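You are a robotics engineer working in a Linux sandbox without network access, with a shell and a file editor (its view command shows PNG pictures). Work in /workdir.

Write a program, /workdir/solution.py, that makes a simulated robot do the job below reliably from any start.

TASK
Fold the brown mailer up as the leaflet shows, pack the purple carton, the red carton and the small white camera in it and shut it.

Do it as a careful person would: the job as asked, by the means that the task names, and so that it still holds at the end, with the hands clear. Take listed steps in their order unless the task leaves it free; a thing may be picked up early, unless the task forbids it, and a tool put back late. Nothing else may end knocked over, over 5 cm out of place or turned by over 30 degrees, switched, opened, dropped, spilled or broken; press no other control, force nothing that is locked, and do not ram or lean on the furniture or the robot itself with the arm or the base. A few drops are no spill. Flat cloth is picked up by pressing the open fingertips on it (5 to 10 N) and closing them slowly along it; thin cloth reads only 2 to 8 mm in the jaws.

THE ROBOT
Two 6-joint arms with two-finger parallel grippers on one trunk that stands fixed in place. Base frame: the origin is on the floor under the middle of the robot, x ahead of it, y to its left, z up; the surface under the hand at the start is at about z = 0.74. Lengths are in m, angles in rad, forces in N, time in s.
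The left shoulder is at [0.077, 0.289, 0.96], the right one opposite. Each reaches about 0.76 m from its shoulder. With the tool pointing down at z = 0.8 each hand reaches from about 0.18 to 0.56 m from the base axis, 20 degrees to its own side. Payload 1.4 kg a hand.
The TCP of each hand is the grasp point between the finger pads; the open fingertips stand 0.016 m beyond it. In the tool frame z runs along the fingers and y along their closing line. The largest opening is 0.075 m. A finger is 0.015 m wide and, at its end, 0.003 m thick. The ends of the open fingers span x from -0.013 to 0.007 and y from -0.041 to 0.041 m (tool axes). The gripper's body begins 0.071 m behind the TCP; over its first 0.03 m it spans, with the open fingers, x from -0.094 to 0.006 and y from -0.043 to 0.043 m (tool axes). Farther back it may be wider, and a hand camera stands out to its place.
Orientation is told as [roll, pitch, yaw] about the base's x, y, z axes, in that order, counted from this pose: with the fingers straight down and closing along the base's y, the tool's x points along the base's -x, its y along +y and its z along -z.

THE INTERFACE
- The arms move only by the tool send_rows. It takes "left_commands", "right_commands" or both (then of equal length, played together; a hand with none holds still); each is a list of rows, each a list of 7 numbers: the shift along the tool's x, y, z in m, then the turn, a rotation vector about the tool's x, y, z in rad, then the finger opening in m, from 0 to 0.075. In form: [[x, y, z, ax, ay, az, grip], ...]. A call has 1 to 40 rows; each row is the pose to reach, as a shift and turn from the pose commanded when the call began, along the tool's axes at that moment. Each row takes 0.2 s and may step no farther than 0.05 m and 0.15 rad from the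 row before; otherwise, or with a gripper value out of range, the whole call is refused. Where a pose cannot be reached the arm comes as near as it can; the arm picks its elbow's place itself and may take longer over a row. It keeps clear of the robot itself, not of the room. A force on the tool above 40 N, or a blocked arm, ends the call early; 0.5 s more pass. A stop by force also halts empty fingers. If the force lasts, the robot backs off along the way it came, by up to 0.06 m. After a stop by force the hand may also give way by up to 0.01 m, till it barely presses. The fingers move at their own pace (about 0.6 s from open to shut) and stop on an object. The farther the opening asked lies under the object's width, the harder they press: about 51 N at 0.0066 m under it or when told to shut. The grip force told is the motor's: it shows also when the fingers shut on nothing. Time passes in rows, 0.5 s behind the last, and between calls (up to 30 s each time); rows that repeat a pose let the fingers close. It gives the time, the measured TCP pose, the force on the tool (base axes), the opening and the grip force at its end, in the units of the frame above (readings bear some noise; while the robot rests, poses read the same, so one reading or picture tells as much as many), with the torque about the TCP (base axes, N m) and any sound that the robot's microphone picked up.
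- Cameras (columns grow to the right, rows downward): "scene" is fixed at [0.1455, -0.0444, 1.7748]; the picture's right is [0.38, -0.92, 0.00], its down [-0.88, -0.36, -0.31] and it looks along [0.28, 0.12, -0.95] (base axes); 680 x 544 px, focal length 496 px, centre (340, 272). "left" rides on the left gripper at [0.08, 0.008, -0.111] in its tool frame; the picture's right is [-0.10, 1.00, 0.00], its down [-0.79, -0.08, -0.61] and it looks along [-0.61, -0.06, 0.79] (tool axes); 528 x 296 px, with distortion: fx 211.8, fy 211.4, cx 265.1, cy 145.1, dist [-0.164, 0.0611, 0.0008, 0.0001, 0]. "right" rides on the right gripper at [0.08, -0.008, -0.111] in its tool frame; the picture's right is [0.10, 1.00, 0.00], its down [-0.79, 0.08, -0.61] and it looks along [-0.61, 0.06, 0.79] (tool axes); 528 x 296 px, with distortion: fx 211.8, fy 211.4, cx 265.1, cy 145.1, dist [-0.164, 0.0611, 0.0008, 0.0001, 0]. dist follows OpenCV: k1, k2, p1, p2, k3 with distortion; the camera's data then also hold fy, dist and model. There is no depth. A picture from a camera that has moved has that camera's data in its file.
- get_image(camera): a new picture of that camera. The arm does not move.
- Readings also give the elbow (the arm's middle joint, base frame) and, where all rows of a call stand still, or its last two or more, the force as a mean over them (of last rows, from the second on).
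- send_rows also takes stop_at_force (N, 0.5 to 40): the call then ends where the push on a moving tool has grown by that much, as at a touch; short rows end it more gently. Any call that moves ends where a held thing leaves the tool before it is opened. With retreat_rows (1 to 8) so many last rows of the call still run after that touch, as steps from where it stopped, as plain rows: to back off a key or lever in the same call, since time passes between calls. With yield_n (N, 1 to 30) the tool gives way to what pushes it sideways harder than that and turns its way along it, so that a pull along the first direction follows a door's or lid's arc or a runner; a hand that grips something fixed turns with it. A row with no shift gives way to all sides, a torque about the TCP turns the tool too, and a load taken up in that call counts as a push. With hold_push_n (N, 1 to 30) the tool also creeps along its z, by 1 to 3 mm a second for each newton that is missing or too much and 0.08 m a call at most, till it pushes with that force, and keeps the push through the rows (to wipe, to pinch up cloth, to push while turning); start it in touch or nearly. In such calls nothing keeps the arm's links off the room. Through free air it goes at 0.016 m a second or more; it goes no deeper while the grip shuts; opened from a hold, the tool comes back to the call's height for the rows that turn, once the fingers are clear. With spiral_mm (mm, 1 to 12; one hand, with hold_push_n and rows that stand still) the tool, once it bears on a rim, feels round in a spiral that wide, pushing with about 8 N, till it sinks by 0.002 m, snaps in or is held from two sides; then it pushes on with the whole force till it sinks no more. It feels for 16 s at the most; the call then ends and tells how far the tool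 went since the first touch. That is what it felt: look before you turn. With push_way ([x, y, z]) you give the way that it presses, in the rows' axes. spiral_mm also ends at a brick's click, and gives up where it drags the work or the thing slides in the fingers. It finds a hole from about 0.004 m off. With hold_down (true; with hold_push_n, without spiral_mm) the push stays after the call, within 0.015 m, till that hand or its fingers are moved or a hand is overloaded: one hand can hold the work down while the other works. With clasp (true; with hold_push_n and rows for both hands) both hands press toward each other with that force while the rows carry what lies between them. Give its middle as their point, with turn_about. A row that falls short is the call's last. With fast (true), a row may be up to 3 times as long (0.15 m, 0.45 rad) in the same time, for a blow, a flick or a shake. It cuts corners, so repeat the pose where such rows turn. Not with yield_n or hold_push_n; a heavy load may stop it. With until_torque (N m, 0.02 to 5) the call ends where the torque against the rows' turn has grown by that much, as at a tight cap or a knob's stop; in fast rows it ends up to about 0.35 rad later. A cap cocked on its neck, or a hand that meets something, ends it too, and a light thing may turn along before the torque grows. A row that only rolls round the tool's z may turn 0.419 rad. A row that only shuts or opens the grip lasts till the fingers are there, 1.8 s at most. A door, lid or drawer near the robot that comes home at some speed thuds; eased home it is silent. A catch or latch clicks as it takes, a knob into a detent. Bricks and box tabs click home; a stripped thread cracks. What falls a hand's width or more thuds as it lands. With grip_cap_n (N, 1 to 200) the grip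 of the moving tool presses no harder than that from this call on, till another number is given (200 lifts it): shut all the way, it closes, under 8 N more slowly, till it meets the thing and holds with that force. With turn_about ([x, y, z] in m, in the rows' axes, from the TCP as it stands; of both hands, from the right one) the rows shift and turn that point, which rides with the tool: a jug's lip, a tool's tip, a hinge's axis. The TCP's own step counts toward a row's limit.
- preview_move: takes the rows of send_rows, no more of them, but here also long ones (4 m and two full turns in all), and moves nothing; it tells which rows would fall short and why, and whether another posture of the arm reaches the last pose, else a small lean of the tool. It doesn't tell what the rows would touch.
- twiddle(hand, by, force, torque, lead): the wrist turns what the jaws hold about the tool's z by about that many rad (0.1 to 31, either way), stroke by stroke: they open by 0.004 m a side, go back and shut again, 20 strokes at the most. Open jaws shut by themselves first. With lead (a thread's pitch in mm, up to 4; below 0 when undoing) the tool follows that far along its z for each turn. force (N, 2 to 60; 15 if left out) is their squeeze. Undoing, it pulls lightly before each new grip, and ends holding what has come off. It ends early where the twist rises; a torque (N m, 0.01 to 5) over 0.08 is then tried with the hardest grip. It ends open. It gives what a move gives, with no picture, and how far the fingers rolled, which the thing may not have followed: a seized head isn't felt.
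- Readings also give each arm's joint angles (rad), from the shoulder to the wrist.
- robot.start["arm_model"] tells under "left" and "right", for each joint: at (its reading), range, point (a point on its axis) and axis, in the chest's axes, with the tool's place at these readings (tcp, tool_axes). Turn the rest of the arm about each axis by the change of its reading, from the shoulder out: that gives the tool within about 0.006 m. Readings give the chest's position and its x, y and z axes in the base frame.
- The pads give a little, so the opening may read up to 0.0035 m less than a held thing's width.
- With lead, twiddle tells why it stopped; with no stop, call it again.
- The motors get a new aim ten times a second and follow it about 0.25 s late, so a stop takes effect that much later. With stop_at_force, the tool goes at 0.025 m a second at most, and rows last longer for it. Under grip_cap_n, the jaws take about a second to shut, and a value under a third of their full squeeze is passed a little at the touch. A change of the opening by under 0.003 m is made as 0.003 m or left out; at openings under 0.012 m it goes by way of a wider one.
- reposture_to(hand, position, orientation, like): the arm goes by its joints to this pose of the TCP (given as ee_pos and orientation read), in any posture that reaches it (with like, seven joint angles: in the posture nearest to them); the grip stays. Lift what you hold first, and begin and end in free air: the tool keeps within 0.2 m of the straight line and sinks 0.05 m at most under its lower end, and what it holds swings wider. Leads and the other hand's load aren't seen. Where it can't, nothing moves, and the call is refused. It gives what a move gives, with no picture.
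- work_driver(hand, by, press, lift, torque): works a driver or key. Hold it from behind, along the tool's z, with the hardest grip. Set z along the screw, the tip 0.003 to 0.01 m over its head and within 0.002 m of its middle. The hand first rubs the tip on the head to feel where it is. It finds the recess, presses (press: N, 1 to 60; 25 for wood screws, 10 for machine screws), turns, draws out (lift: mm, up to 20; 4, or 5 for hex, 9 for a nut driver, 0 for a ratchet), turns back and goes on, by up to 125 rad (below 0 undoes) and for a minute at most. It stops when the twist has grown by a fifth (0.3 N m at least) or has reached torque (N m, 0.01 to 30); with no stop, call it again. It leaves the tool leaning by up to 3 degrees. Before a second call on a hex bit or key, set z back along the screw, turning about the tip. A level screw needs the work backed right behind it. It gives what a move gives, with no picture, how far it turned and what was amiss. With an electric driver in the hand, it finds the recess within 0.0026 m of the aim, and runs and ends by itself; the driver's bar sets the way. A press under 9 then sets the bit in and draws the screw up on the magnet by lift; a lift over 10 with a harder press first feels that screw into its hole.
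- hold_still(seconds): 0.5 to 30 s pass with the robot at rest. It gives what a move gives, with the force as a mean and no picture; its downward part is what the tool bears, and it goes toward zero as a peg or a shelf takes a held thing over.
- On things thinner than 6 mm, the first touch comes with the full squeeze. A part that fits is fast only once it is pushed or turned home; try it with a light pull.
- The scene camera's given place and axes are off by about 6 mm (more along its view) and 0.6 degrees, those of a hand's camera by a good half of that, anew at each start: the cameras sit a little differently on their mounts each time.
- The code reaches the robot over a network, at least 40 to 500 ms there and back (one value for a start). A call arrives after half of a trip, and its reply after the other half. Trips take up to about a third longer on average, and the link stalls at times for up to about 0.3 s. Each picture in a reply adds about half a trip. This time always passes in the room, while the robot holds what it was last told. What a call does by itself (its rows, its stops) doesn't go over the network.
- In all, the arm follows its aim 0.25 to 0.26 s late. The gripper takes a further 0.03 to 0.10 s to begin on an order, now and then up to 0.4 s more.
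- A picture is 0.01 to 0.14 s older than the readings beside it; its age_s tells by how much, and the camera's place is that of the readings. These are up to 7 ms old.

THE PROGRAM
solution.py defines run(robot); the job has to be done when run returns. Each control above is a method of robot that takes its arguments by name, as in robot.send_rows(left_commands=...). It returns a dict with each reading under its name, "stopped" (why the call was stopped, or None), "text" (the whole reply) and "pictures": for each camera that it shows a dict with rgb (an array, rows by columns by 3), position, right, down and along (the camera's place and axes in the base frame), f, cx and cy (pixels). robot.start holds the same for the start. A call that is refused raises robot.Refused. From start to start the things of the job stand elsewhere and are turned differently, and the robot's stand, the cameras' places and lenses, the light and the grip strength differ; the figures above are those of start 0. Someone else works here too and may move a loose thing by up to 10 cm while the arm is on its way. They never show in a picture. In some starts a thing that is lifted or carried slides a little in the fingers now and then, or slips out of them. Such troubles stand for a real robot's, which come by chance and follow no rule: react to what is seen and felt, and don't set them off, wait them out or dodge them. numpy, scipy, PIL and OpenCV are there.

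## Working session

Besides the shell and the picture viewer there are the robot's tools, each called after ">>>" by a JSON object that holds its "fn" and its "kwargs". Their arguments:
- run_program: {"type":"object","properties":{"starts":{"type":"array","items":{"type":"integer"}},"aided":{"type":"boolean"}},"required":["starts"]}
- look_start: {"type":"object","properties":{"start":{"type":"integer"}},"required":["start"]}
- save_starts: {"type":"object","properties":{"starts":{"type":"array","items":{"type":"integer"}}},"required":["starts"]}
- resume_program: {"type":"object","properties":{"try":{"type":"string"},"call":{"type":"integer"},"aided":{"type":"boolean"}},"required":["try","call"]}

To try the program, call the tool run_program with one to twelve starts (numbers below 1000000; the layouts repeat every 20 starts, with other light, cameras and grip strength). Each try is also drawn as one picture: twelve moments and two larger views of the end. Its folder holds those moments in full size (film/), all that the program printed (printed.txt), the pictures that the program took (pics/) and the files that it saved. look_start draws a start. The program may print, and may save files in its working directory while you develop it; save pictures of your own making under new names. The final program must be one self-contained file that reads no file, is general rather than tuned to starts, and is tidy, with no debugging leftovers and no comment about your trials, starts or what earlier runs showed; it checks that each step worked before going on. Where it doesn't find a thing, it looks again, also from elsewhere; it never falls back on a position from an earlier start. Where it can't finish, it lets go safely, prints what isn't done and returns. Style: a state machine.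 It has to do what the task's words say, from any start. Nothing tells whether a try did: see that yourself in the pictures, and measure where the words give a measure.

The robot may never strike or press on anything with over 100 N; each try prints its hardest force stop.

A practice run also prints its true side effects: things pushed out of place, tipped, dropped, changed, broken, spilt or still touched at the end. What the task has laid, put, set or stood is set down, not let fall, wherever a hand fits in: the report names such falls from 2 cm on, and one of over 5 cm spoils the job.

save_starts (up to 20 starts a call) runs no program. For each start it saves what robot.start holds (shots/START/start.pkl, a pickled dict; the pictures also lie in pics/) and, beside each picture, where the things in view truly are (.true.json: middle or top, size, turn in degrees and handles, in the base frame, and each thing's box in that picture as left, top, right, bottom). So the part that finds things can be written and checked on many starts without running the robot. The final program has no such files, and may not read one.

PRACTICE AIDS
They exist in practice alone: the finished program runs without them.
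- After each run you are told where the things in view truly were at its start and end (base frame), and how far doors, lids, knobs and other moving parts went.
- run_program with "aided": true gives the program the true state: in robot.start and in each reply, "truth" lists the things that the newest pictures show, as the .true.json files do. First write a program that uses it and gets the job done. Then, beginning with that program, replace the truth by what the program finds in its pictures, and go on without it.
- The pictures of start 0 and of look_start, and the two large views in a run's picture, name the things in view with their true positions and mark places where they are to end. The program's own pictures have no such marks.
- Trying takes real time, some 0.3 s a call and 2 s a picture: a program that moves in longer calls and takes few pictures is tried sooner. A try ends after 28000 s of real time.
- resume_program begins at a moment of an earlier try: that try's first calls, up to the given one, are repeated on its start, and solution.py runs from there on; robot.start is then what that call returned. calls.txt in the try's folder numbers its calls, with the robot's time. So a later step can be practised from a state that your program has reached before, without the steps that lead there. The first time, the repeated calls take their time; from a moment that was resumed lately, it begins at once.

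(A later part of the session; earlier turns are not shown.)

```bash
cd /workdir && cat src/a_base.py src/b_arms.py src/c_model.py
```

```text
from itertools import product
from typing import NamedTuple, Sequence

import cv2
import numpy as np
from scipy.ndimage import map_coordinates
from scipy.optimize import least_squares
from scipy.spatial.transform import Rotation

DEG = np.pi / 180
MM = 0.001
TABLE = 0.74
SIDES = {"left": 1, "right": -1}
DOWN = np.diag([-1.0, 1.0, -1.0])       # tool axes with the fingers straight down
JOINTS = [0, 1, 3, 4, 5, 6]             # the readings list a dummy joint at index 2


class Trouble(Exception):
    """A step did not work out."""


# ---------------------------------------------------------------- geometry

def rot(vector):
    return cv2.Rodrigues(np.asarray(vector, float))[0]


def rotvec(matrix):
    return Rotation.from_matrix(matrix).as_rotvec()


def rot_z(angle):
    return rot([0, 0, angle])


def unit(vector):
    vector = np.asarray(vector, float)
    return vector / np.linalg.norm(vector)


def pose(position=(0, 0, 0), axes=np.eye(3)):
    matrix = np.eye(4)
    matrix[:3, :3], matrix[:3, 3] = axes, position
    return matrix


def nudge(six):
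    """The pose made of a shift and a rotation vector."""
    return pose(six[:3], rot(six[3:]))


def gap(a, b):
    """Shift and turn from pose a to pose b, in a's axes."""
    return np.r_[a[:3, :3].T @ (b[:3, 3] - a[:3, 3]), rotvec(a[:3, :3].T @ b[:3, :3])]


def inverse(a):
    return pose(-a[:3, :3].T @ a[:3, 3], a[:3, :3].T)


def carry(a, points):
    return np.asarray(points, float) @ a[:3, :3].T + a[:3, 3]


def read_pose(reply, side):
    axes = Rotation.from_euler("xyz", reply[side + "_orientation"]).as_matrix() @ DOWN
    return pose(reply[side + "_ee_pos"], axes)


class Chain:
    """Kinematics of one arm."""

    def __init__(self, model, chest):
        self.at = np.array(model["at"])[JOINTS]
        self.range = np.array(model["range"])[JOINTS]
        self.points = np.array(model["point"])[JOINTS] + chest
        self.axes = np.array([unit(model["axis"][j]) for j in JOINTS])
        u, _, v = np.linalg.svd(np.array(model["tool_axes"]).T)
        self.tool = pose(np.array(model["tcp"]) + chest, u @ v)

    def links(self, q):
        frame, frames = np.eye(4), []
        for point, axis, angle in zip(self.points, self.axes, q - self.at):
            turn = rot(axis * angle)
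            frame = frame @ pose(point - turn @ point, turn)
            frames.append(frame)
        return np.array(frames)

    def forward(self, q):
        return self.links(q)[-1] @ self.tool

    def jacobian(self, q):
        frames = self.links(q)
        tool = frames[-1] @ self.tool
        axes = np.einsum("nij,nj->ni", frames[:, :3, :3], self.axes)
        points = np.einsum("nij,nj->ni", frames[:, :3, :3], self.points) + frames[:, :3, 3]
        return tool, np.vstack([np.cross(axes, tool[:3, 3] - points).T, axes.T])

    def solve(self, target, q):
        """Joint angles for a tool pose, found from q on; None if there are none."""
        q = np.array(q, float)
        for _ in range(60):
            tool, jac = self.jacobian(q)
            error = np.r_[target[:3, 3] - tool[:3, 3], tool[:3, :3] @ gap(tool, target)[3:]]
            if np.linalg.norm(error) < 1e-4:
                return q
            step = np.linalg.solve(jac.T @ jac + 1e-5 * np.eye(6), jac.T @ error)
            q += step * min(1, 0.4 / np.abs(step).max())
        return None

    def margin(self, q):
        return np.minimum(q - self.range[:, 0], self.range[:, 1] - q).min()


# ---------------------------------------------------------------- arms

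FRICTION = np.array([0.005, 0.014, 0.010, 0.008, 0.008, 0.009])     # a motor trails its command by this
PLAY = np.array([0.0026, 0.0005, 0.0007, 0.0019, 0.0024, 0.0017])   # and the joint its motor by this
STIFFNESS = np.array([80, 80, 80, 10, 10, 10]) / 1.1                # of the joints, in N m per rad


class Hand:
    """One arm, with what is known of the errors in its readings and of its friction."""

    def __init__(self, side, start):
        self.side, self.sign = side, SIDES[side]
        self.chain = Chain(start["arm_model"][side], np.array([0, 0, 0.96]))
        self.offset = np.zeros(6)       # true joint angles less their readings
        self.mount = np.zeros(6)        # error of the camera's given place
        self.heading = np.zeros(6)      # the way each joint last moved
        self.grip = 0.075
        self.push = np.zeros(6)         # the force and torque that the tool is told to exert
        self.read(start)
        self.command, self.aim = self.told, self.joints

    def read(self, reply):
        self.told = read_pose(reply, self.side)
        self.joints = np.array(reply[self.side + "_joint angles"])[JOINTS]
        self.force = np.array(reply[self.side + "_ft_force"])
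        self.width = reply[self.side + "_grip_width"]

    def restart(self):
        """The command is now where the hand stands."""
        self.command, self.aim, self.heading, self.push = self.told, self.joints, np.zeros(6), np.zeros(6)

    def bend(self, joints, heading):
        """What play, and the hand's weight on the wrist, add to the motors' angles."""
        frames = self.chain.links(joints)
        weight_at = 0.55 * carry(frames[4], self.chain.points[5]) + 0.45 * carry(frames[5] @ self.chain.tool, [-0.03, 0, -0.1])
        lever = weight_at - carry(frames[3], self.chain.points[3])
        torque = np.cross(lever, [0, 0, -15.0]) @ frames[3, :3, :3] @ self.chain.axes[3]
        return np.array([0, 0, 0, 0.011 * torque, 0, 0]) - PLAY * heading

    def true(self, joints, heading):
        return self.chain.forward(joints + self.bend(joints, heading) + self.offset)

    @property
    def pose(self):
        return self.true(self.joints, self.heading)

    @property
    def goal(self):
        return self.true(self.aim, self.heading)

    def reaches(self, target):
        q = self.chain.solve(target, self.aim)
        return q is not None and self.chain.margin(q - self.offset) > 0.08 and q[2] > 0.48      # the elbow is not yet straight

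    def plan(self, targets):
        """Joint aims and commands for way points; a command leads its aim by the friction and the push."""
        heading, steps = self.heading, []
        before = self.aim + self.bend(self.aim, heading) + self.offset
        for target, opening, push in targets:
            q = self.chain.solve(target, before)
            if q is None or self.chain.margin(q - self.offset) < 0.04:
                raise Trouble(f"the {self.side} hand cannot reach {target[:3, 3].round(3)}")
            heading = np.clip(heading + (q - before) / 0.002, -1, 1)
            aim, before = q - self.offset - self.bend(q, heading), q
            torque = self.chain.jacobian(q)[1].T @ push
            steps.append((aim, heading, self.chain.forward(aim + FRICTION * heading + torque / STIFFNESS), opening, push))
        return steps


class Arms:
    """Moves the hands along true poses in the base frame."""

    def __init__(self, robot):
        self.robot = robot
        self.hands = {side: Hand(side, robot.start) for side in SIDES}
        self.reply = robot.start
        self.clicks = 0

    def take(self, reply):
        self.reply = reply
        self.clicks += str(reply.get("heard")).count("click")
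        for hand in self.hands.values():
            hand.read(reply)
        return reply

    def anchor(self, hand):
        """Make the commanded pose a known one. The hand must be in free air."""
        here = hand.told
        angles = Rotation.from_matrix(here[:3, :3] @ DOWN).as_euler("xyz")
        self.take(self.robot.reposture_to(hand=hand.side, position=here[:3, 3].tolist(), orientation=angles.tolist()))
        hand.restart()
        hand.command = here

    def move(self, paths, speed=0.2, rest=0, tries=3, **options):
        """paths: hand -> list of (pose, opening, push). Returns why the move was stopped, or None."""
        legs = max(len(path) for path in paths.values())
        last = {hand: (hand.goal, hand.grip, hand.push) for hand in paths}
        rows = {hand: [] for hand in paths}
        for leg in range(legs):
            ends = {hand: path[min(leg, len(path) - 1)] for hand, path in paths.items()}
            spans = {hand: gap(last[hand][0], ends[hand][0]) for hand in paths}
            count = max(max(np.linalg.norm(span[:3]) / (0.2 * speed), np.linalg.norm(span[3:]) / min(0.13, 1.5 * speed))
                        for span in spans.values())
            count = max(count, *(np.linalg.norm(ends[hand][2] - last[hand][2]) / 4 for hand in paths))
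            count = max(1, int(np.ceil(count - 0.02)))
            for hand, span in spans.items():
                start, opening, push = last[hand]
                rows[hand] += [(start @ nudge(span * f), opening + f * (ends[hand][1] - opening), push + f * (ends[hand][2] - push))
                               for f in np.arange(1, count + 1) / count]
            last = ends
        plans = self.within_limits({hand: hand.plan(path) for hand, path in rows.items()})
        plans = {hand: plan + plan[-1:] * rest for hand, plan in plans.items()}
        for first in range(0, len(next(iter(plans.values()))), 40):
            commands = {}
            for hand, plan in plans.items():
                part = plan[first:first + 40]
                commands[hand.side + "_commands"] = [[*gap(hand.command, step[2]).tolist(), float(np.clip(step[3], 0, 0.075))]
                                                     for step in part]
                hand.aim, hand.heading, hand.command, hand.grip, hand.push = part[-1]
            reply = self.take(self.robot.send_rows(**commands, **options))
            stopped = reply["stopped"] or next((f"{key}: {reply[key]}" for key in reply if "out of reach" in key), None)
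            if stopped:
                for hand in self.hands.values() if reply["stopped"] else plans:
                    hand.restart()
                if "left the tool" in stopped and tries > 1:       # card that gives way in the jaws is taken for a loss
                    return self.move({hand: path[-1:] for hand, path in paths.items()}, speed, rest, tries - 1, **options)
                return stopped
        return None

    def look(self, camera):
        return View(self.robot.get_image(camera=camera)["pictures"][camera], self.hands.get(camera))

    @staticmethod
    def within_limits(plans):
        """Split the rows that step farther than a row may."""
        result = {hand: [] for hand in plans}
        before = {hand: hand.command for hand in plans}
        for steps in zip(*plans.values()):
            spans = [gap(before[hand], step[2]) for hand, step in zip(plans, steps)]
            count = 1 + int(max(max(np.linalg.norm(s[:3]) / 0.049, np.linalg.norm(s[3:]) / 0.148) for s in spans))
            for hand, (aim, heading, command, *others), span in zip(plans, steps, spans):
                result[hand] += [(aim, heading, before[hand] @ nudge(span * (i + 1) / count), *others) for i in range(count)]
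                before[hand] = command
        return result


# ---------------------------------------------------------------- the mailer

CARD = 2.6      # thickness; the mailer's measures are in mm


def corner(centre, radius, first, last):
    return [(centre[0] + radius * np.cos(a), centre[1] + radius * np.sin(a)) for a in np.radians(np.linspace(first, last, 5))]


def cut_panels():
    """The flat blank: u runs towards the lid, v to the left.

    Each panel has its parent, a point and the axis of its crease, and an outline that starts with the crease.
    """
    panels = {
        "base": (None, (0, 0), (0, 0), [(-61.5, -103.5), (61.5, -103.5), (61.5, 103.5), (-61.5, 103.5)]),
        "front": ("base", (-61.5, 0), (0, 1),
                  [(-61.5, -99.7), (-61.5, 99.7), (-132, 99.7), *corner((-132, 0), 10, 90, -90), (-132, -99.7)]),
        "back": ("base", (61.5, 0), (0, -1), [(61.5, 99.7), (61.5, -99.7), (132.5, -99.7), (132.5, 99.7)]),
        "lid": ("back", (132.5, 0), (0, -1), [(132.5, 92), (132.5, -92), (252, -92), (252, 92)]),
        "tuck": ("lid", (252, 0), (0, -1),
                 [(252, 88), (252, -88), *corner((297, -68), 20, -90, 0), *corner((297, 68), 20, 0, 90)]),
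    }
    for side, sign in SIDES.items():
        for name, parent, crease, outline in [
            ("front ear", "front", 99.7, [(-130.5, 99.7), (-64.5, 99.7), (-64.5, 156), (-116, 156), (-130.5, 130)]),
            ("back ear", "back", 99.7, [(64.5, 99.7), (130.5, 99.7), (130.5, 130), (116, 156), (64.5, 156)]),
            ("outer", "base", 103.5, [(-61.5, 103.5), (61.5, 103.5), (61.5, 174.5), (-61.5, 174.5)]),
            ("top", side + " outer", 174.5, [(-58, 174.5), (58, 174.5), (58, 181.5), (-58, 181.5)]),
            ("inner", side + " top", 181.5, [(-58, 181.5), (58, 181.5), (56, 250), (-56, 250)]),
            ("wing", "lid", 92, [(134, 92), (245, 92), (225, 153), (187, 153), (168, 143), (152, 128), (140, 111)]),
        ]:
            outline = [(u, sign * v) for u, v in outline]
            if sign < 0:
                outline = outline[1::-1] + outline[:1:-1]
            panels[f"{side} {name}"] = (parent, (0, sign * crease), (sign, 0), outline)
    return {name: (parent, np.array([*point, CARD / 2]) * MM, np.array([*axis, 0.0]), np.array(outline) * MM)
            for name, (parent, point, axis, outline) in panels.items()}


PANELS = cut_panels()


def panel_frames(base, angles):
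    """For each panel, the pose that takes it from its place in the flat blank to the base frame."""
    frames = {"base": base}
    for name, (parent, point, axis, _) in PANELS.items():
        if parent:
            turn = rot(axis * angles.get(name, 0.0) * DEG)
            frames[name] = frames[parent] @ pose(point - turn @ point, turn)
    return frames


def on_table(x, y, yaw):
    return pose([x, y, TABLE], rot_z(yaw))
```

```bash
cd /workdir && cat src/d_calib.py src/e_cell.py
```

```text
# ---------------------------------------------------------------- pictures

class View:
    """A picture with the place of its camera."""

    def __init__(self, picture, hand=None):
        self.rgb, self.hand = picture["rgb"], hand
        self.focal = np.array([picture["f"], picture.get("fy", picture["f"])])
        self.centre = np.array([picture["cx"], picture["cy"]])
        self.dist = np.array(picture.get("dist", np.zeros(5)))
        u, _, v = np.linalg.svd(np.array([picture["right"], picture["down"], picture["along"]]).T)
        self.given = pose(picture["position"], u @ v)
        if hand:
            self.joints, self.width = hand.joints + hand.bend(hand.joints, hand.heading), hand.width
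            self.seat = inverse(hand.chain.forward(hand.joints)) @ self.given
        self.place = self.expected()
        logs = np.log(cv2.GaussianBlur(self.rgb.astype(np.float32), (0, 0), 0.8) + 4)
        self.light = logs.mean(axis=2)
        self.warmth = logs @ np.float32([1, -1.5, 0.5])     # higher on card than on the table, in light and shade
        self.free = ~self.own_gripper()

    def expected(self):
        if not self.hand:
            return self.given
        return self.hand.chain.forward(self.joints + self.hand.offset) @ self.seat @ nudge(self.hand.mount)

    def project(self, points, place=None):
        local = carry(inverse(self.place if place is None else place), points)
        depth = np.maximum(local[..., 2], 1e-3)
        x, y = local[..., 0] / depth, local[..., 1] / depth
        k1, k2, p1, p2, _ = self.dist
        r2 = np.minimum(x * x + y * y, 9.0)
        scale = 1 + k1 * r2 + k2 * r2 * r2
        flat = np.stack([x * scale + 2 * p1 * x * y + p2 * (r2 + 2 * x * x),
                         y * scale + p1 * (r2 + 2 * y * y) + 2 * p2 * x * y], axis=-1)
        return np.clip(flat * self.focal + self.centre, -5000, 5000)

    def shows(self, pixels):
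        """Which of these pixels are in the picture and not on the camera's own gripper."""
        seen = np.all((pixels > 6) & (pixels < np.array(self.free.shape[::-1]) - 6), axis=-1)
        seen[seen] = self.free[pixels[seen, 1].astype(int), pixels[seen, 0].astype(int)]
        return seen

    def own_gripper(self):
        """Mask of the pixels that the camera's own gripper covers."""
        mask = np.zeros(self.rgb.shape[:2], np.uint8)
        if self.hand:
            for sign in (1, -1):
                finger = np.array([(7, 0, 16), (7, 3, 16), (-8, 0, 16), (7, 0, -70), (7, 27, -60), (-94, 0, -60),
                                   (-94, 25, -60), (7, 27, -75)]) * MM
                pixels = self.project((finger + [0, self.width / 2, 0]) * [1, sign, 1], self.seat @ nudge(self.hand.mount))
                cv2.fillConvexPoly(mask, cv2.convexHull(pixels.astype(np.int32)), 1)
            mask[222:, 130:400] = 1
            mask = cv2.dilate(mask, np.ones((17, 17), np.uint8))
        return mask > 0


def blank_rim():
    """Points along the rim of the flat blank, and their outward directions."""
    outlines = [(outline / MM).astype(np.float32) for *_, outline in PANELS.values()]
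    points, normals = [], []
    for outline in outlines:
        for a, b in zip(outline, np.roll(outline, -1, axis=0)):
            count = max(1, int(np.linalg.norm(b - a) / 4))
            normal = unit([b[1] - a[1], a[0] - b[0]])
            for point in a + (b - a) * ((np.arange(count) + 0.5) / count)[:, None]:
                if all(cv2.pointPolygonTest(other, tuple(point + normal * out), False) < 0
                       for other in outlines for out in (2, 5, 8)):
                    points.append([*point, CARD])
                    normals.append([*normal, 0])
    return np.array(points) * MM, np.array(normals)


RIM, RIM_OUT = blank_rim()
STEP_KERNEL = np.r_[np.linspace(0.4, 1, 8), 0, -np.linspace(1, 0.4, 8)] / 5.6


def find_steps(image, pixels, normals, radius, highest):
    """Offset along each normal, and height, of the best downward step in an image."""
    along = np.arange(-radius - 4, radius + 4.01, 0.5)
    tangents = normals[:, ::-1] * [-1, 1]
    profile = 0
    for aside in (-2, 0, 2):
        line = (pixels + aside * tangents)[:, None] + normals[:, None] * along[:, None]
        profile = profile + map_coordinates(image, [line[..., 1], line[..., 0]], order=1, mode="nearest") / 3
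    steps = np.lib.stride_tricks.sliding_window_view(profile, len(STEP_KERNEL), axis=1) @ STEP_KERNEL
    steps[steps > highest] = 0
    along = along[8:-8]
    best = (steps * np.exp(-(along / radius) ** 2 / 2)).argmax(axis=1)
    height = steps[np.arange(len(best)), best]
    weight = np.maximum(steps - 0.7 * height[:, None], 0) * (np.abs(along - along[best][:, None]) < 2.1)
    return (weight * along).sum(axis=1) / (weight.sum(axis=1) + 1e-9), height


def search_blank(view):
    """Rough pose of the flat blank as this picture has it, and the share of its rim that shows there."""
    cell, reach = 0.004, 4
    xs, ys = np.arange(-0.1, 0.95, cell), np.arange(-0.6, 0.7, cell)
    ground = np.stack([*np.meshgrid(xs, ys, indexing="ij"), np.full((len(xs), len(ys)), TABLE)], axis=-1)
    pixels = view.project(ground).astype(np.float32)
    warmth = cv2.GaussianBlur(cv2.remap(view.warmth, pixels[..., 0], pixels[..., 1], cv2.INTER_LINEAR), (0, 0), 1)
    seen = view.shows(pixels)
    steps = []
    for angle in np.arange(16) * np.pi / 8:
        shift = np.round(np.array([np.cos(angle), np.sin(angle)]) * reach).astype(int)
        step = np.roll(warmth, shift, (0, 1)) - np.roll(warmth, -shift, (0, 1))
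        valid = np.roll(seen, shift, (0, 1)) & np.roll(seen, -shift, (0, 1))
        steps.append(np.where(valid, np.where(step < 0.17, np.clip(step / 0.06, -0.5, 1), 0) - 0.2, 0).astype(np.float32))
    rows, columns = slice(65, 175), slice(90, 230)      # where the mailer's middle may lie
    best = (-1, None)
    for yaw in np.radians(np.arange(-45, 46, 3)):
        cells = np.round(RIM[::2] @ rot_z(yaw).T / cell).astype(int)
        ways = np.round((np.arctan2(RIM_OUT[::2, 1], RIM_OUT[::2, 0]) + yaw) * 8 / np.pi).astype(int) % 16
        score = sum(steps[way][rows.start + i:rows.stop + i, columns.start + j:columns.stop + j]
                    for (i, j, _), way in zip(cells, ways)) / len(cells)
        i, j = np.unravel_index(score.argmax(), score.shape)
        if score[i, j] > best[0]:
            best = (score[i, j], on_table(xs[rows][i], ys[columns][j], yaw))
    return best[::-1]


def fit_to_blank(view, blank):
    """The camera's place in the frame of the flat blank, how sure that is, and the number of rim points that agree."""
    start = inverse(blank) @ view.place
    change = np.zeros(6)
    for radius in (14, 14, 10, 7, 5, 4, 3, 3):
        place = start @ nudge(change)
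        pixels = view.project(RIM, place)
        tangents = view.project(RIM + np.cross(RIM_OUT, [0, 0, MM]), place) - pixels
        normals = tangents[:, ::-1] * [1, -1] / (np.linalg.norm(tangents, axis=1)[:, None] + 1e-9)
        normals *= np.sign(((view.project(RIM + RIM_OUT * MM, place) - pixels) * normals).sum(axis=1))[:, None]
        seen = view.shows(pixels)
        offsets, heights = find_steps(view.warmth, pixels, normals, radius, 0.16)
        seen &= heights > 0.03
        slopes = np.stack([((view.project(RIM, start @ nudge(change + d * 1e-4)) - pixels) * normals).sum(axis=1) / 1e-4
                           for d in np.eye(6)], axis=1)
        prior = np.diag(1 / np.repeat([0.01, 0.05], 3) ** 2) * radius ** 2 / 4
        weights = seen * 1.0
        for _ in range(6):
            knowledge = slopes.T @ (weights[:, None] * slopes)
            step = np.linalg.solve(knowledge + prior, slopes.T @ (weights * offsets) - prior @ change)
            misses = offsets - slopes @ step
            weights = seen / (1 + (4 * misses / radius) ** 2)
        change += step
    spread = np.linalg.inv(knowledge / 9 + prior * 0.01)
    return start @ nudge(change), spread, int((seen & (np.abs(misses) < 1)).sum())


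FINGERTIP = np.array([6, 0.7, 16]) * MM       # the corner that stands highest in the hand's picture


def find_fingertips(views):
    """Pixels of the two fingertips, which stay dark in all of a hand's pictures."""
    view = views[0]
    bright = np.max([cv2.GaussianBlur(v.rgb[..., 0].astype(np.float32), (0, 0), 0.6) for v in views], axis=0)
    found = []
    for sign in (1, -1):
        point = (FINGERTIP + [0, view.width / 2, 0]) * [1, sign, 1]
        left, top = np.round(view.project(point, view.seat)).astype(int) - 20
        patch = cv2.resize(bright[top:top + 52, left:left + 40], None, fx=4, fy=4, interpolation=cv2.INTER_CUBIC)
        dark = np.percentile(patch[-40:], 15)
        rows = np.percentile(patch[:80], 30)
        _, labels = cv2.connectedComponents((patch < 0.55 * dark + 0.45 * rows).astype(np.uint8))
        counts = np.bincount(labels[-8:].ravel(), minlength=2)
        ys, xs = np.nonzero(labels == 1 + counts[1:].argmax())
        if len(ys) > 500 and ys.min() > 4:
            apex = np.array([xs[ys < ys.min() + 6].mean(), ys.min()])
            found.append((point, (apex + 0.5) / 4 - 0.5 + [left, top]))
    return found


def calibrate(hands, sightings, blank):
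    """Fit joint offsets, camera mounts and the blank's pose to the sightings of the blank. Returns that pose."""
    tips = {hand: find_fingertips([view for view, *_ in sightings if view.hand is hand]) for hand in hands}
    seats = {view.hand: view for view, *_ in sightings}
    weights = [np.linalg.inv(np.linalg.cholesky(spread + np.diag(np.repeat([0.001, 0.002], 3) ** 2)))
               for _, _, spread in sightings]
    usual = np.r_[[0.1, 0.1, 0.3], np.tile(np.repeat([0.03, 0.03, 0.003, 0.006], 3), len(hands))]

    def apply(values):
        for hand, part in zip(hands, values[3:].reshape(-1, 12)):
            hand.offset, hand.mount = part[:6], part[6:]
        return blank @ nudge([values[0], values[1], 0, 0, 0, values[2]])

    def misses(scaled):
        base = apply(scaled * usual)
        result = [scaled]
        result += [weight @ gap(view.expected(), base @ place) for (view, place, _), weight in zip(sightings, weights)]
        result += [(pixel - seats[hand].project(point, seats[hand].seat @ nudge(hand.mount))) / 0.7
                   for hand in hands for point, pixel in tips[hand]]
        return np.concatenate(result)

    return apply(least_squares(misses, np.zeros(len(usual)), loss="soft_l1", f_scale=2, ftol=1e-4).x * usual)


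# ---------------------------------------------------------------- the work place

def tool_axes(sign, ahead, inward, yaw, pitch=0):
    """Fingers turned by yaw about the vertical, tilted to point ahead and inward, then pitched on; mirrored if sign is -1."""
    return rot([0, -pitch * DEG, 0]) @ rot(np.array([-sign * inward, -ahead, 0]) * DEG) @ rot_z(sign * yaw * DEG) @ DOWN


class Way(NamedTuple):
    """A way point, told for the left side in mm, degrees and N."""

    tip: Sequence                   # the middle between the fingertips, or the end of one finger's pad
    angles: Sequence                # ahead, inward, yaw and, if given, pitch
    opening: float = 0
    finger: int = 0                 # 1 or -1: which finger the tip is
    push: Sequence = (0, 0, 0)
    grip: float = None              # the opening asked for, where the jaws are to squeeze
    twist: Sequence = (0, 0, 0)     # torque about the tip, in N mm

    def up(self, height):
        return self._replace(tip=np.add(self.tip, (0, 0, height)))

    def back(self, length):
        return self._replace(tip=self.tip - tool_axes(1, *self.angles)[:, 2] * length)

    def within(self, frame, sign):
        """Tool pose, opening and wrench in the base frame."""
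        axes = tool_axes(sign, *self.angles)
        lever = axes @ [0, sign * self.finger * self.opening / 2, 16] * MM
        point, force, twist = np.array([self.tip, self.push, self.twist], float) * [1, sign, 1]
        wrench = np.array([force, np.cross(lever, force) + sign * twist * MM]) @ frame[:3, :3].T
        return frame @ pose(point * MM - lever, axes), (self.opening if self.grip is None else self.grip) * MM, wrench.ravel()


def stance(frame, sign, *way):
    return Way(*way).within(frame, sign)


ROOM = on_table(0, 0, 0)
SURVEY = [((20, 130, 150), (0, 0, 0)), ((100, 140, 50), (0, 20, -70)), ((100, 140, 50), (0, 42, -70)),
          ((40, 120, 70), (11, 4, 45)), ((-10, 110, 90), (13, 15, -20))]


class Cell:
    """The robot, the mailer and what is known of them."""

    def __init__(self, robot):
        self.arms = Arms(robot)
        self.left, self.right = self.arms.hands["left"], self.arms.hands["right"]
        self.both = (self.left, self.right)
        self.box = None
        self.angles = {}

    def survey(self):
        """Find the flat blank and calibrate the hands on it."""
        for hand in self.both:
            self.arms.anchor(hand)
        self.arms.move({hand: [stance(ROOM, hand.sign, (330, 130, 200), (0, 0, 0), 75)] for hand in self.both})
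        sightings, frame = [], None
        for tip, angles in [(None, None)] + SURVEY:
            if tip:
                self.arms.move({hand: [stance(frame, hand.sign, tip, angles, 75)] for hand in self.both})
            views = [self.arms.look(hand.side) for hand in self.both]
            for view in views:
                guess = self.box if self.box is not None else search_blank(view)[0]
                place, spread, count = fit_to_blank(view, guess)
                if count > 90:
                    sightings.append((view, place, spread))
            if self.box is None:
                self.box = search_blank(views[0])[0]
            self.box = calibrate(self.both, sightings, self.box)
            if frame is None:
                frame = on_table(0.33, np.clip(self.box[1, 3], -0.03, 0.08), 0)
        self.sightings = sightings

    def go(self, ways, speed=0.2, frame=None, **options):
        """Move hands along way points: tuples of stance()'s arguments, each told for the hand's own side."""
        frame = self.box if frame is None else frame
        frames = frame if isinstance(frame, dict) else dict.fromkeys(ways, frame)
        paths = {hand: [stance(frames[hand], hand.sign, *point) for point in points] for hand, points in ways.items()}
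        return self.arms.move(paths, speed, **options)

    def note(self, tag):
        pass
```

```bash
cd /workdir && cat src/f_steps.py
```

```text
# ---------------------------------------------------------------- folding

GRIP, LIGHT = 12, 5
PRESS = 22      # N with which one hand holds the mailer down
AHEAD, OUT, UP = np.eye(3)


def resistance(angle, length):
    """Torque in N mm that folds a crease of this length, in mm, to an angle."""
    return 1.4 * length * min(angle + 10, 0.44 * angle + 24) * DEG


def on_panel(name, point, **angles):
    """Where a point of the flat blank is once it is folded, in mm."""
    frames = panel_frames(np.eye(4), {key.replace("_", " "): angle for key, angle in angles.items()})
    return carry(frames[name], np.array([*point, CARD / 2]) * MM) / MM


class Flap:
    """A flap that lies on the table, told for the left side; crease is the point of it next to the working finger."""

    def __init__(self, crease, outward, reach, length, aside):
        self.crease, self.outward = np.array([*crease, 0.0]), outward
        self.reach, self.length, self.aside = reach, length, aside
        self.finger = 1 if outward[1] else -1

    def along(self, angle):
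        return self.outward * np.cos(angle * DEG) + UP * np.sin(angle * DEG)

    def onward(self, angle):
        return self.along(angle + 90)

    def spot(self, angle, radius, crease=None):
        """A point on the flap's outer face."""
        crease = self.crease + UP * CARD / 2 if crease is None else crease
        return crease + self.along(angle) * radius - self.onward(angle) * CARD / 2

    def tilt(self, lead, share=0):
        """The tool's angles with a pad facing the flap; lead tilts the fingertip towards the crease."""
        aside = np.interp(share, (0, 1), self.aside)
        return (aside, lead, 0) if self.finger > 0 else (lead, aside, -90)

    def contact(self, angle, radius, force, crease=None):
        """Way point that bears on the flap: the pad under its edge at first, later the fingertip on its face."""
        share = min(1, angle / 100)
        lead = 10 + 18 * share
        under = self.spot(angle, self.reach, crease) - UP * min(16, 0.013 * self.reach * angle)
        tip = under + np.clip((angle - 45) / 40, 0, 1) * (self.spot(angle, radius, crease) - under)
        slope = min(90 - angle, lead + 22)
        push = self.along(180 - slope) * force / np.sin((slope + angle) * DEG)
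        return Way(tip + 2 * UP, self.tilt(lead, min(1, 1.5 * share)), 60 - 38 * share, self.finger, push)


FRONT_WALL = Flap((-61.5, 55), -AHEAD, 70.5, 200, (12, 30))
BACK_EAR = Flap((90, 99.7), OUT, 56.3, 66, (20, 20))
INNER_WALL = Flap((-10, 181.5), OUT, 68.5, 116, (12, 22))

# The inner fingertip's way while it rolls a side: u, v, z, ahead, lead, opening, inward and downward push.
# It starts close to the top crease, which would otherwise stay straight.
ROLL = np.array([
    (-10, 215, 75, 22, 33, 0, 0.5, -0.5), (-10, 193, 101, 22, 33, 0, 1, -0.3), (-10, 159, 113, 22, 36, 0, 1.3, 0),
    (-10, 125, 106, 22, 38, 12, 1.4, 0), (-10, 103, 91.5, 22, 38, 24, 2, 0.5), (-10, 96.4, 88.6, 22, 38, 24, 5, 4),
    (-10, 91, 85, 22, 38, 24, 6, 6), (-10, 86, 78.5, 22, 38, 24, 5, 9), (-8, 57, 77, 22, 16, 50, 2, 4),
    (-4, 57, 60, 25, 14, 50, 1.5, 4), (2, 60, 44, 29, 10, 46, 1.5, 2), (12, 72, 32, 35, 5, 33, 1.5, 0.5), (24, 89.8, 27, 42, 1, 15, 1.5, 0)])


class Folder(Cell):
    def pin(self, hand, u, v, angles):
        """Hold the mailer's bottom down with the closed fingers."""
        self.go({hand: [((u, v + 40, 120), angles), ((u, v, 60), angles), ((u, v, 14), angles)]})
        self.press(hand, Way((u, v, 4), angles))

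    def hover(self, hand, u=20, v=130, opening=0):
        return {hand: [((u, v, 130), (10, 15, 0), opening)]}

    def press(self, hand, way):
        self.go({hand: [way]}, 0.06)
        self.hold(hand, way._replace(push=-PRESS * UP))

    def hold(self, hand, way):
        self.pinned, self.pinned_at = (hand, way), self.box
        self.go({hand: [way]}, 0.06)

    def unpin(self, *then):
        hand, hold = self.pinned
        eased = hold._replace(push=(0, 0, 0))
        self.go({hand: [eased, eased.up(25), *then]}, frame=self.pinned_at)

    def work(self, hand, points, speed, brace=0.55, rigid=False, **options):
        """Move one hand while the other, which holds the mailer, pushes back; with a rigid grip it also turns back."""
        holder, hold = self.pinned
        counter = []
        for point in (Way(*point) for point in points):
            push = brace * np.multiply(point.push, (-1, 1, 0))
            twist = rigid * np.cross(np.multiply(point.tip, (1, -1, 1)) - hold.tip, push) * UP
            counter.append(hold._replace(push=hold.push + push, twist=hold.twist + twist))
        return self.go({hand: points, holder: counter}, speed, {hand: self.box, holder: self.pinned_at}, **options)

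    def where(self, hand, finger=0):
        """Where a fingertip is on the mailer, told for the left side in mm."""
        return carry(inverse(self.box) @ hand.pose, [0, hand.sign * finger * hand.width / 2, 0.016]) / MM * [1, hand.sign, 1]

    def slide(self, target):
        """Draw the mailer over the table to a pose, with the fingertips of both hands."""
        start, u = self.box, np.clip(350 - (self.box[0, 3] + target[0, 3]) / 2 / MM, -45, 50)
        touch = Way((u, 62, 4), (0, 28, 0), push=-7 * UP)
        self.go({hand: [touch._replace(push=(0, 0, 0)).up(height) for height in (70, 10)] for hand in self.both})
        self.go({hand: [touch._replace(push=(0, 0, 0)), touch] for hand in self.both}, 0.06)

        def fingertips():
            return np.array([carry(hand.pose, [0, 0, 0.016]) for hand in self.both])

        held = carry(inverse(start), fingertips())
        for _ in range(3):
            misses = carry(target, held) - fingertips()
            if np.linalg.norm(misses[:, :2], axis=1).max() < 0.005:
                break
            drags = [3.2 * miss / max(np.linalg.norm(miss), 0.008) @ target[:3, :3] * (1, hand.sign, 0) for hand, miss in zip(self.both, misses)]
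            for frame in (self.box, target):
                self.go({hand: [touch._replace(push=touch.push + drag)] for hand, drag in zip(self.both, drags)}, 0.08, frame)
            (left, right), (from_left, from_right) = fingertips(), held
            yaw = np.arctan2(*(left - right)[1::-1]) - np.arctan2(*(from_left - from_right)[1::-1])
            self.box = on_table(*((left + right) / 2 - rot_z(yaw) @ held.mean(axis=0))[:2], yaw)
        eased = [Way(self.where(hand), touch.angles) for hand in self.both]
        self.go({hand: [way._replace(push=touch.push), way, way.up(60)] for hand, way in zip(self.both, eased)}, 0.12)

    def abut(self, hand, flap, span, force):
        """Slide a pad over the table up to a flat flap's edge."""
        edge = flap.spot(0, flap.reach) + 2.5 * UP
        landing = Way(edge + 9 * flap.outward, flap.tilt(7), span, flap.finger)
        self.go({hand: [landing.up(40), landing.up(10)]})
        self.work(hand, [landing, landing._replace(push=-3 * UP)], 0.06)
        abutting = landing._replace(tip=edge, push=-3 * UP - force * flap.outward)
        self.work(hand, [abutting], 0.03)
        self.trace(hand, ['edge'], abutting, 0)
        return landing, abutting

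    def flick(self, hand, flap):
        """Raise a small flat flap by the friction of a pad on its edge."""
        landing, abutting = self.abut(hand, flap, 50, 5)
        lifted = abutting._replace(tip=flap.spot(34, flap.reach) + 2 * UP, push=-4 * flap.along(24))
        self.work(hand, [lifted], 0.2)
        self.trace(hand, ['lifted'], lifted, 0)
        self.go({hand: [landing.up(36)]})

    def prise(self, hand, flap):
        """Raise a flat flap: one finger stands at its crease, the other grips its edge and is rocked up."""
        span, shut = 75, 50
        pivot = flap.spot(0, flap.reach + 7 - span) + (CARD + 1.5) * UP

        def rocked(lead, press=0, grip=None):
            return Way(pivot, flap.tilt(lead), span if grip is None else span - 6, -flap.finger, -press * UP, grip)

        outside = Way(flap.spot(0, flap.reach + 7) + 2 * UP, flap.tilt(7), span, flap.finger)
        self.go({hand: [outside.up(40), outside.up(10)]})
        self.go({hand: [outside, outside._replace(push=-12 * UP)]}, 0.06)
        table = self.where(hand, flap.finger)[2]
        self.go({hand: [outside.up(4), rocked(-3).up(3), rocked(-3), rocked(-3, 18)]}, 0.06)
        touch = (self.where(hand, -flap.finger)[2] - table) / span / DEG + 0.4
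        held = 0
        for _ in range(4):
            self.go({hand: [rocked(touch, 18)]}, 0.03)
            self.go({hand: [rocked(touch, 18)._replace(grip=shut)] + [rocked(touch - 1, 18)._replace(grip=shut)]}, grip_cap_n=12)
            width = hand.width / MM
            print('touch %.1f' % touch, self.tip(hand, flap.finger), self.tip(hand, -flap.finger), width, self.news())
            if width < shut + 3:
                touch += 1.2
                self.go({hand: [rocked(-6)._replace(grip=shut).up(3), rocked(-6).up(5), rocked(-3), rocked(-3, 18)]})
                continue
            rock = -22 - 7 * held
            self.go({hand: [rocked(rock, 18, shut)]})
            held += hand.width / MM > shut + 3
            print('  rocked', self.tip(hand, flap.finger), self.tip(hand, -flap.finger), hand.width, self.news())
            free = [rocked(rock, 0, shut).up(1), rocked(rock).up(5), rocked(-8).up(6)]
            if held == 2:
                break
            pivot = pivot - flap.outward * np.clip(flap.reach - 1.5 - width, -3, 6)
            self.go({hand: free + [rocked(-4).up(3)]})
            self.go({hand: [rocked(-3), rocked(-3, 18)]}, 0.06)
        self.go({hand: [rocked(-29, 0, shut).up(1), rocked(-29).up(6), rocked(-20).up(16), rocked(0).up(45)]})
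        return held > 0

    def get_under(self, hand, flap):
        outside = Way(flap.spot(0, flap.reach + 9), flap.tilt(9), 60, flap.finger)
        self.go({hand: [outside.up(45), outside.up(12)]})
        self.go({hand: [outside.up(2)]}, 0.04)

    def drive(self, hand, way, steps, speed=0.08, **options):
        """Follow way(step, extra force), which gives a way point and its direction; the extra force makes up for lag."""
        extra = 0
        for first in range(0, len(steps), 2):
            points, directions = zip(*(way(step, extra) for step in steps[first:first + 2]))
            self.work(hand, points, speed, **options)
            lag = (points[-1].tip - self.where(hand, points[-1].finger)) @ directions[-1]
            extra = np.clip(extra + 0.15 * np.clip(lag, -10, 15), -2, 5)
            self.trace(hand, steps[first:first + 2], points[-1], extra)
        return lag

    def turn_over(self, hand, flap, last, force):
        """Fold a raised flap over to an angle, from which it springs back to about a right angle."""
        radius = flap.reach - 14

        def way(angle, extra):
            return flap.contact(angle, radius, resistance(angle, flap.length) / (radius + 4) + extra), flap.onward(angle)

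        self.get_under(hand, flap)
        self.drive(hand, way, np.linspace(12, last, round(last / 28) * 2))
        self.work(hand, [flap.contact(last, radius, force)], 0.08, rest=12)
        self.note("over*")
        clear = flap.contact(70, radius, 0)
        self.work(hand, [flap.contact(angle, radius, 0) for angle in np.linspace(last, 70, 5)[1:]]
                  + [clear._replace(tip=clear.tip + 8 * flap.outward + 40 * UP)], 0.14)

    def fold_front_ear(self, hand, wall=81):
        """Pinch a front ear from above and turn it right round, so that it springs back to about a right angle."""

        def hold(angle, opening, wall):
            return Way(on_panel("left front ear", (-110, 139), front=wall, left_front_ear=angle), (6, 0, min(64, 90 - angle)), opening)

        self.go({hand: [hold(0, 36, wall).up(60), hold(0, 36, wall)]})
        self.work(hand, [hold(20, 0, wall + 3)], 0.05, grip_cap_n=20, rest=1)
        self.trace(hand, ['grip'], hold(20, 0, wall + 3), 0)
        self.work(hand, [hold(angle, 0, 85) for angle in (*range(40, 161, 20), 168)], 0.2, rest=10)
        self.note("ear*")
        self.work(hand, [hold(angle, 0, 85) for angle in (130, 100)] + [hold(88, 24, 85), hold(88, 24, 85).up(55)], 0.2)

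    def raise_back_wall(self, hand):
        """Pull the back wall up by its ear, and stay there to hold it. The ear ends turned out, clear of the front one."""

        def hold(angle, extra=0.0, opening=0):
            splay = np.interp(angle, (50, 88), (0, 15))
            point = on_panel("left back ear", (114, 143), back=angle, left_back_ear=90 - splay)
            onward = np.cross(point - (61.5, point[1], CARD / 2), OUT)
            force = (resistance(angle, 200) + 100) / np.linalg.norm(onward) * (angle > 0) + extra
            slip = np.clip(angle - 45, 0, 50) / 50 * np.array([4, 0, -8])      # the ear pivots above the fingertips
            ahead = np.interp(angle, (0, 90), (10, 34))
            angles = (ahead * np.cos(splay * DEG), ahead * np.sin(splay * DEG), -splay)
            return Way(point + slip, angles, opening, 0, force * unit(onward)), unit(onward)

        self.go({hand: [hold(0, 0, 36)[0].up(70), hold(0, 0, 36)[0].up(2)]})
        self.work(hand, [hold(0)[0].up(2)], 0.1, grip_cap_n=GRIP, rest=1)
        self.trace(hand, ['gripped'], hold(0)[0], 0)
        self.drive(hand, hold, (8, 20, 35, 50, 65, 78, 88, 96))
        held = hold(96)[0]._replace(push=(1, 0, -12))
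        self.work(hand, [held], 0.1, 0, rest=3)
        self.trace(hand, ['pressed'], held, 0)
        self.go({hand: [held]}, grip_cap_n=200, rest=1)
        return held

    def clamp_ears(self, hand):
        """Pinch both ears of one side at once and draw them down, which sets the front wall upright.

        Jaws that stand askew kink the front ear, so that a light grip takes hold of that one.
        """

        def at(u, z, push=0, opening=0, skew=5):
            return Way((u, 99.7 - (70 - u) * np.tan(skew * DEG), z), (22, 0, skew), opening, 0, (0.3 * push, 0, -push))

        across = at(-4, 28, opening=36)
        self.go({hand: [across.up(90), across.up(12)]})
        self.go({hand: [across]}, 0.06)
        self.work(hand, [at(-4, 28)], 0.1, 0, grip_cap_n=LIGHT, rest=1)
        self.trace(hand, ['across'], across, 0)
        for way in (at(0, 20, 6), at(4, 12, 11), at(4, 9, 13)):
            self.work(hand, [way], 0.05, 0, rest=1)
            self.trace(hand, ['down'], way, 0)
        self.work(hand, [way], 0.05, 0, grip_cap_n=200, rest=1)
        self.trace(hand, ['hard'], way, 0)
        return at(2, 9, skew=3)._replace(push=(1.5, -1.5, -17))

    def leave_ear(self, hand, held):
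        """Let go of the back ear, and turn it in again on the way out."""
        here = Way(self.where(hand), held.angles, 16)
        self.go({hand: [here, here._replace(tip=(24, 108, 54))]}, 0.1)
        self.go({hand: [((26, 82, 52), (30, 0, 10), 16, 0, (0, -1, 0))] * 2 + [((26, 96, 56), (30, 0, 0), 30), ((10, 98, 105), (30, 0, 0), 30)]}, 0.1)

    def lift_side(self, hand):
        """Raise a side flap by its edge till it stays up, and come round to its outer face."""
        flap = INNER_WALL
        u = flap.crease[0]

        def lift(angle, extra):
            outer = np.interp(angle, (10, 25, 50, 105), (0, 6, 16, 60))
            crease = np.array([u, 103.5, CARD / 2]) + 71 * flap.along(outer) + 7 * flap.along(outer + (angle - outer) / 3)
            return flap.contact(angle, 60, 0.5 + angle / 100 + extra, crease), flap.onward(angle)

        self.get_under(hand, flap)
        self.drive(hand, lift, np.linspace(12, 105, 8))
        self.work(hand, [lift(angle, -1)[0] for angle in (80, 55)] + [((u, 245, z), (22, 15, 0), 45, 1) for z in (80, 112)], 0.14, grip_cap_n=200)
        self.work(hand, [((u, 243, 112), (22, 22, 0), opening) for opening in (20, 0)] + [((u, 240, 72), (22, 30, 0), 0)], 0.14)

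    def roll_side(self, hand):
        """Roll a raised side flap over the ears: the inner fingertip folds, the outer one backs the outer wall."""

        def way(step, extra=0.0):
            u, v, z, ahead, lead, opening, inward, down = (np.interp(step, range(len(ROLL)), column) for column in ROLL.T)
            push = -inward * OUT - down * UP
            return Way((u, v, z), (ahead, lead, 0), opening, -1, push + extra * unit(push)), unit(push)

        self.work(hand, [way(step)[0] for step in range(5)], 0.08)
        self.drive(hand, way, np.arange(4.5, len(ROLL) - 0.9, 0.5), 0.05)

    def lock_side(self, hand):
        """Press on a rolled side with the palm and ease its tabs over the slots till they drop in."""

        def pressing(force, opening, lead=0):
            return Way((24, 104.8 - opening / 2, 22), (42, lead, 0), opening, 0, (0, 0, -force), twist=(0, -62 * force, 0))

        clicks = self.arms.clicks
        for force in (21, 25, 28):
            self.go({hand: [pressing(0, 15, 1), pressing(force, 15, 1)]}, 0.05, rest=4)
            self.trace(hand, ['pressed'], pressing(force, 15), 0)
            self.go({hand: [pressing(force, 12, lead) for lead in (0, -9, 1)]}, 0.011)
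            self.trace(hand, ['swept'], pressing(force, 15), 0)
            self.go({hand: [pressing(30, 15, 2)]}, 0.02, rest=12)
            self.trace(hand, ['home'], pressing(force, 15), 0)
            if self.arms.clicks > clicks:
                return pressing(17, 10)._replace(grip=0)
        raise Trouble(f"the tabs of the {hand.side} side do not click in")

    def let_go(self, hand, angles):
        """Open the jaws that hold a wall and draw them out upward."""
        here = Way(self.where(hand), angles, 26)
        self.go({hand: [here._replace(opening=hand.width / MM, grip=0)]}, 0.1)
        self.go({hand: [here, here._replace(tip=(0, 98, 105), angles=(24, 0, 0))]}, 0.12, grip_cap_n=200)
```

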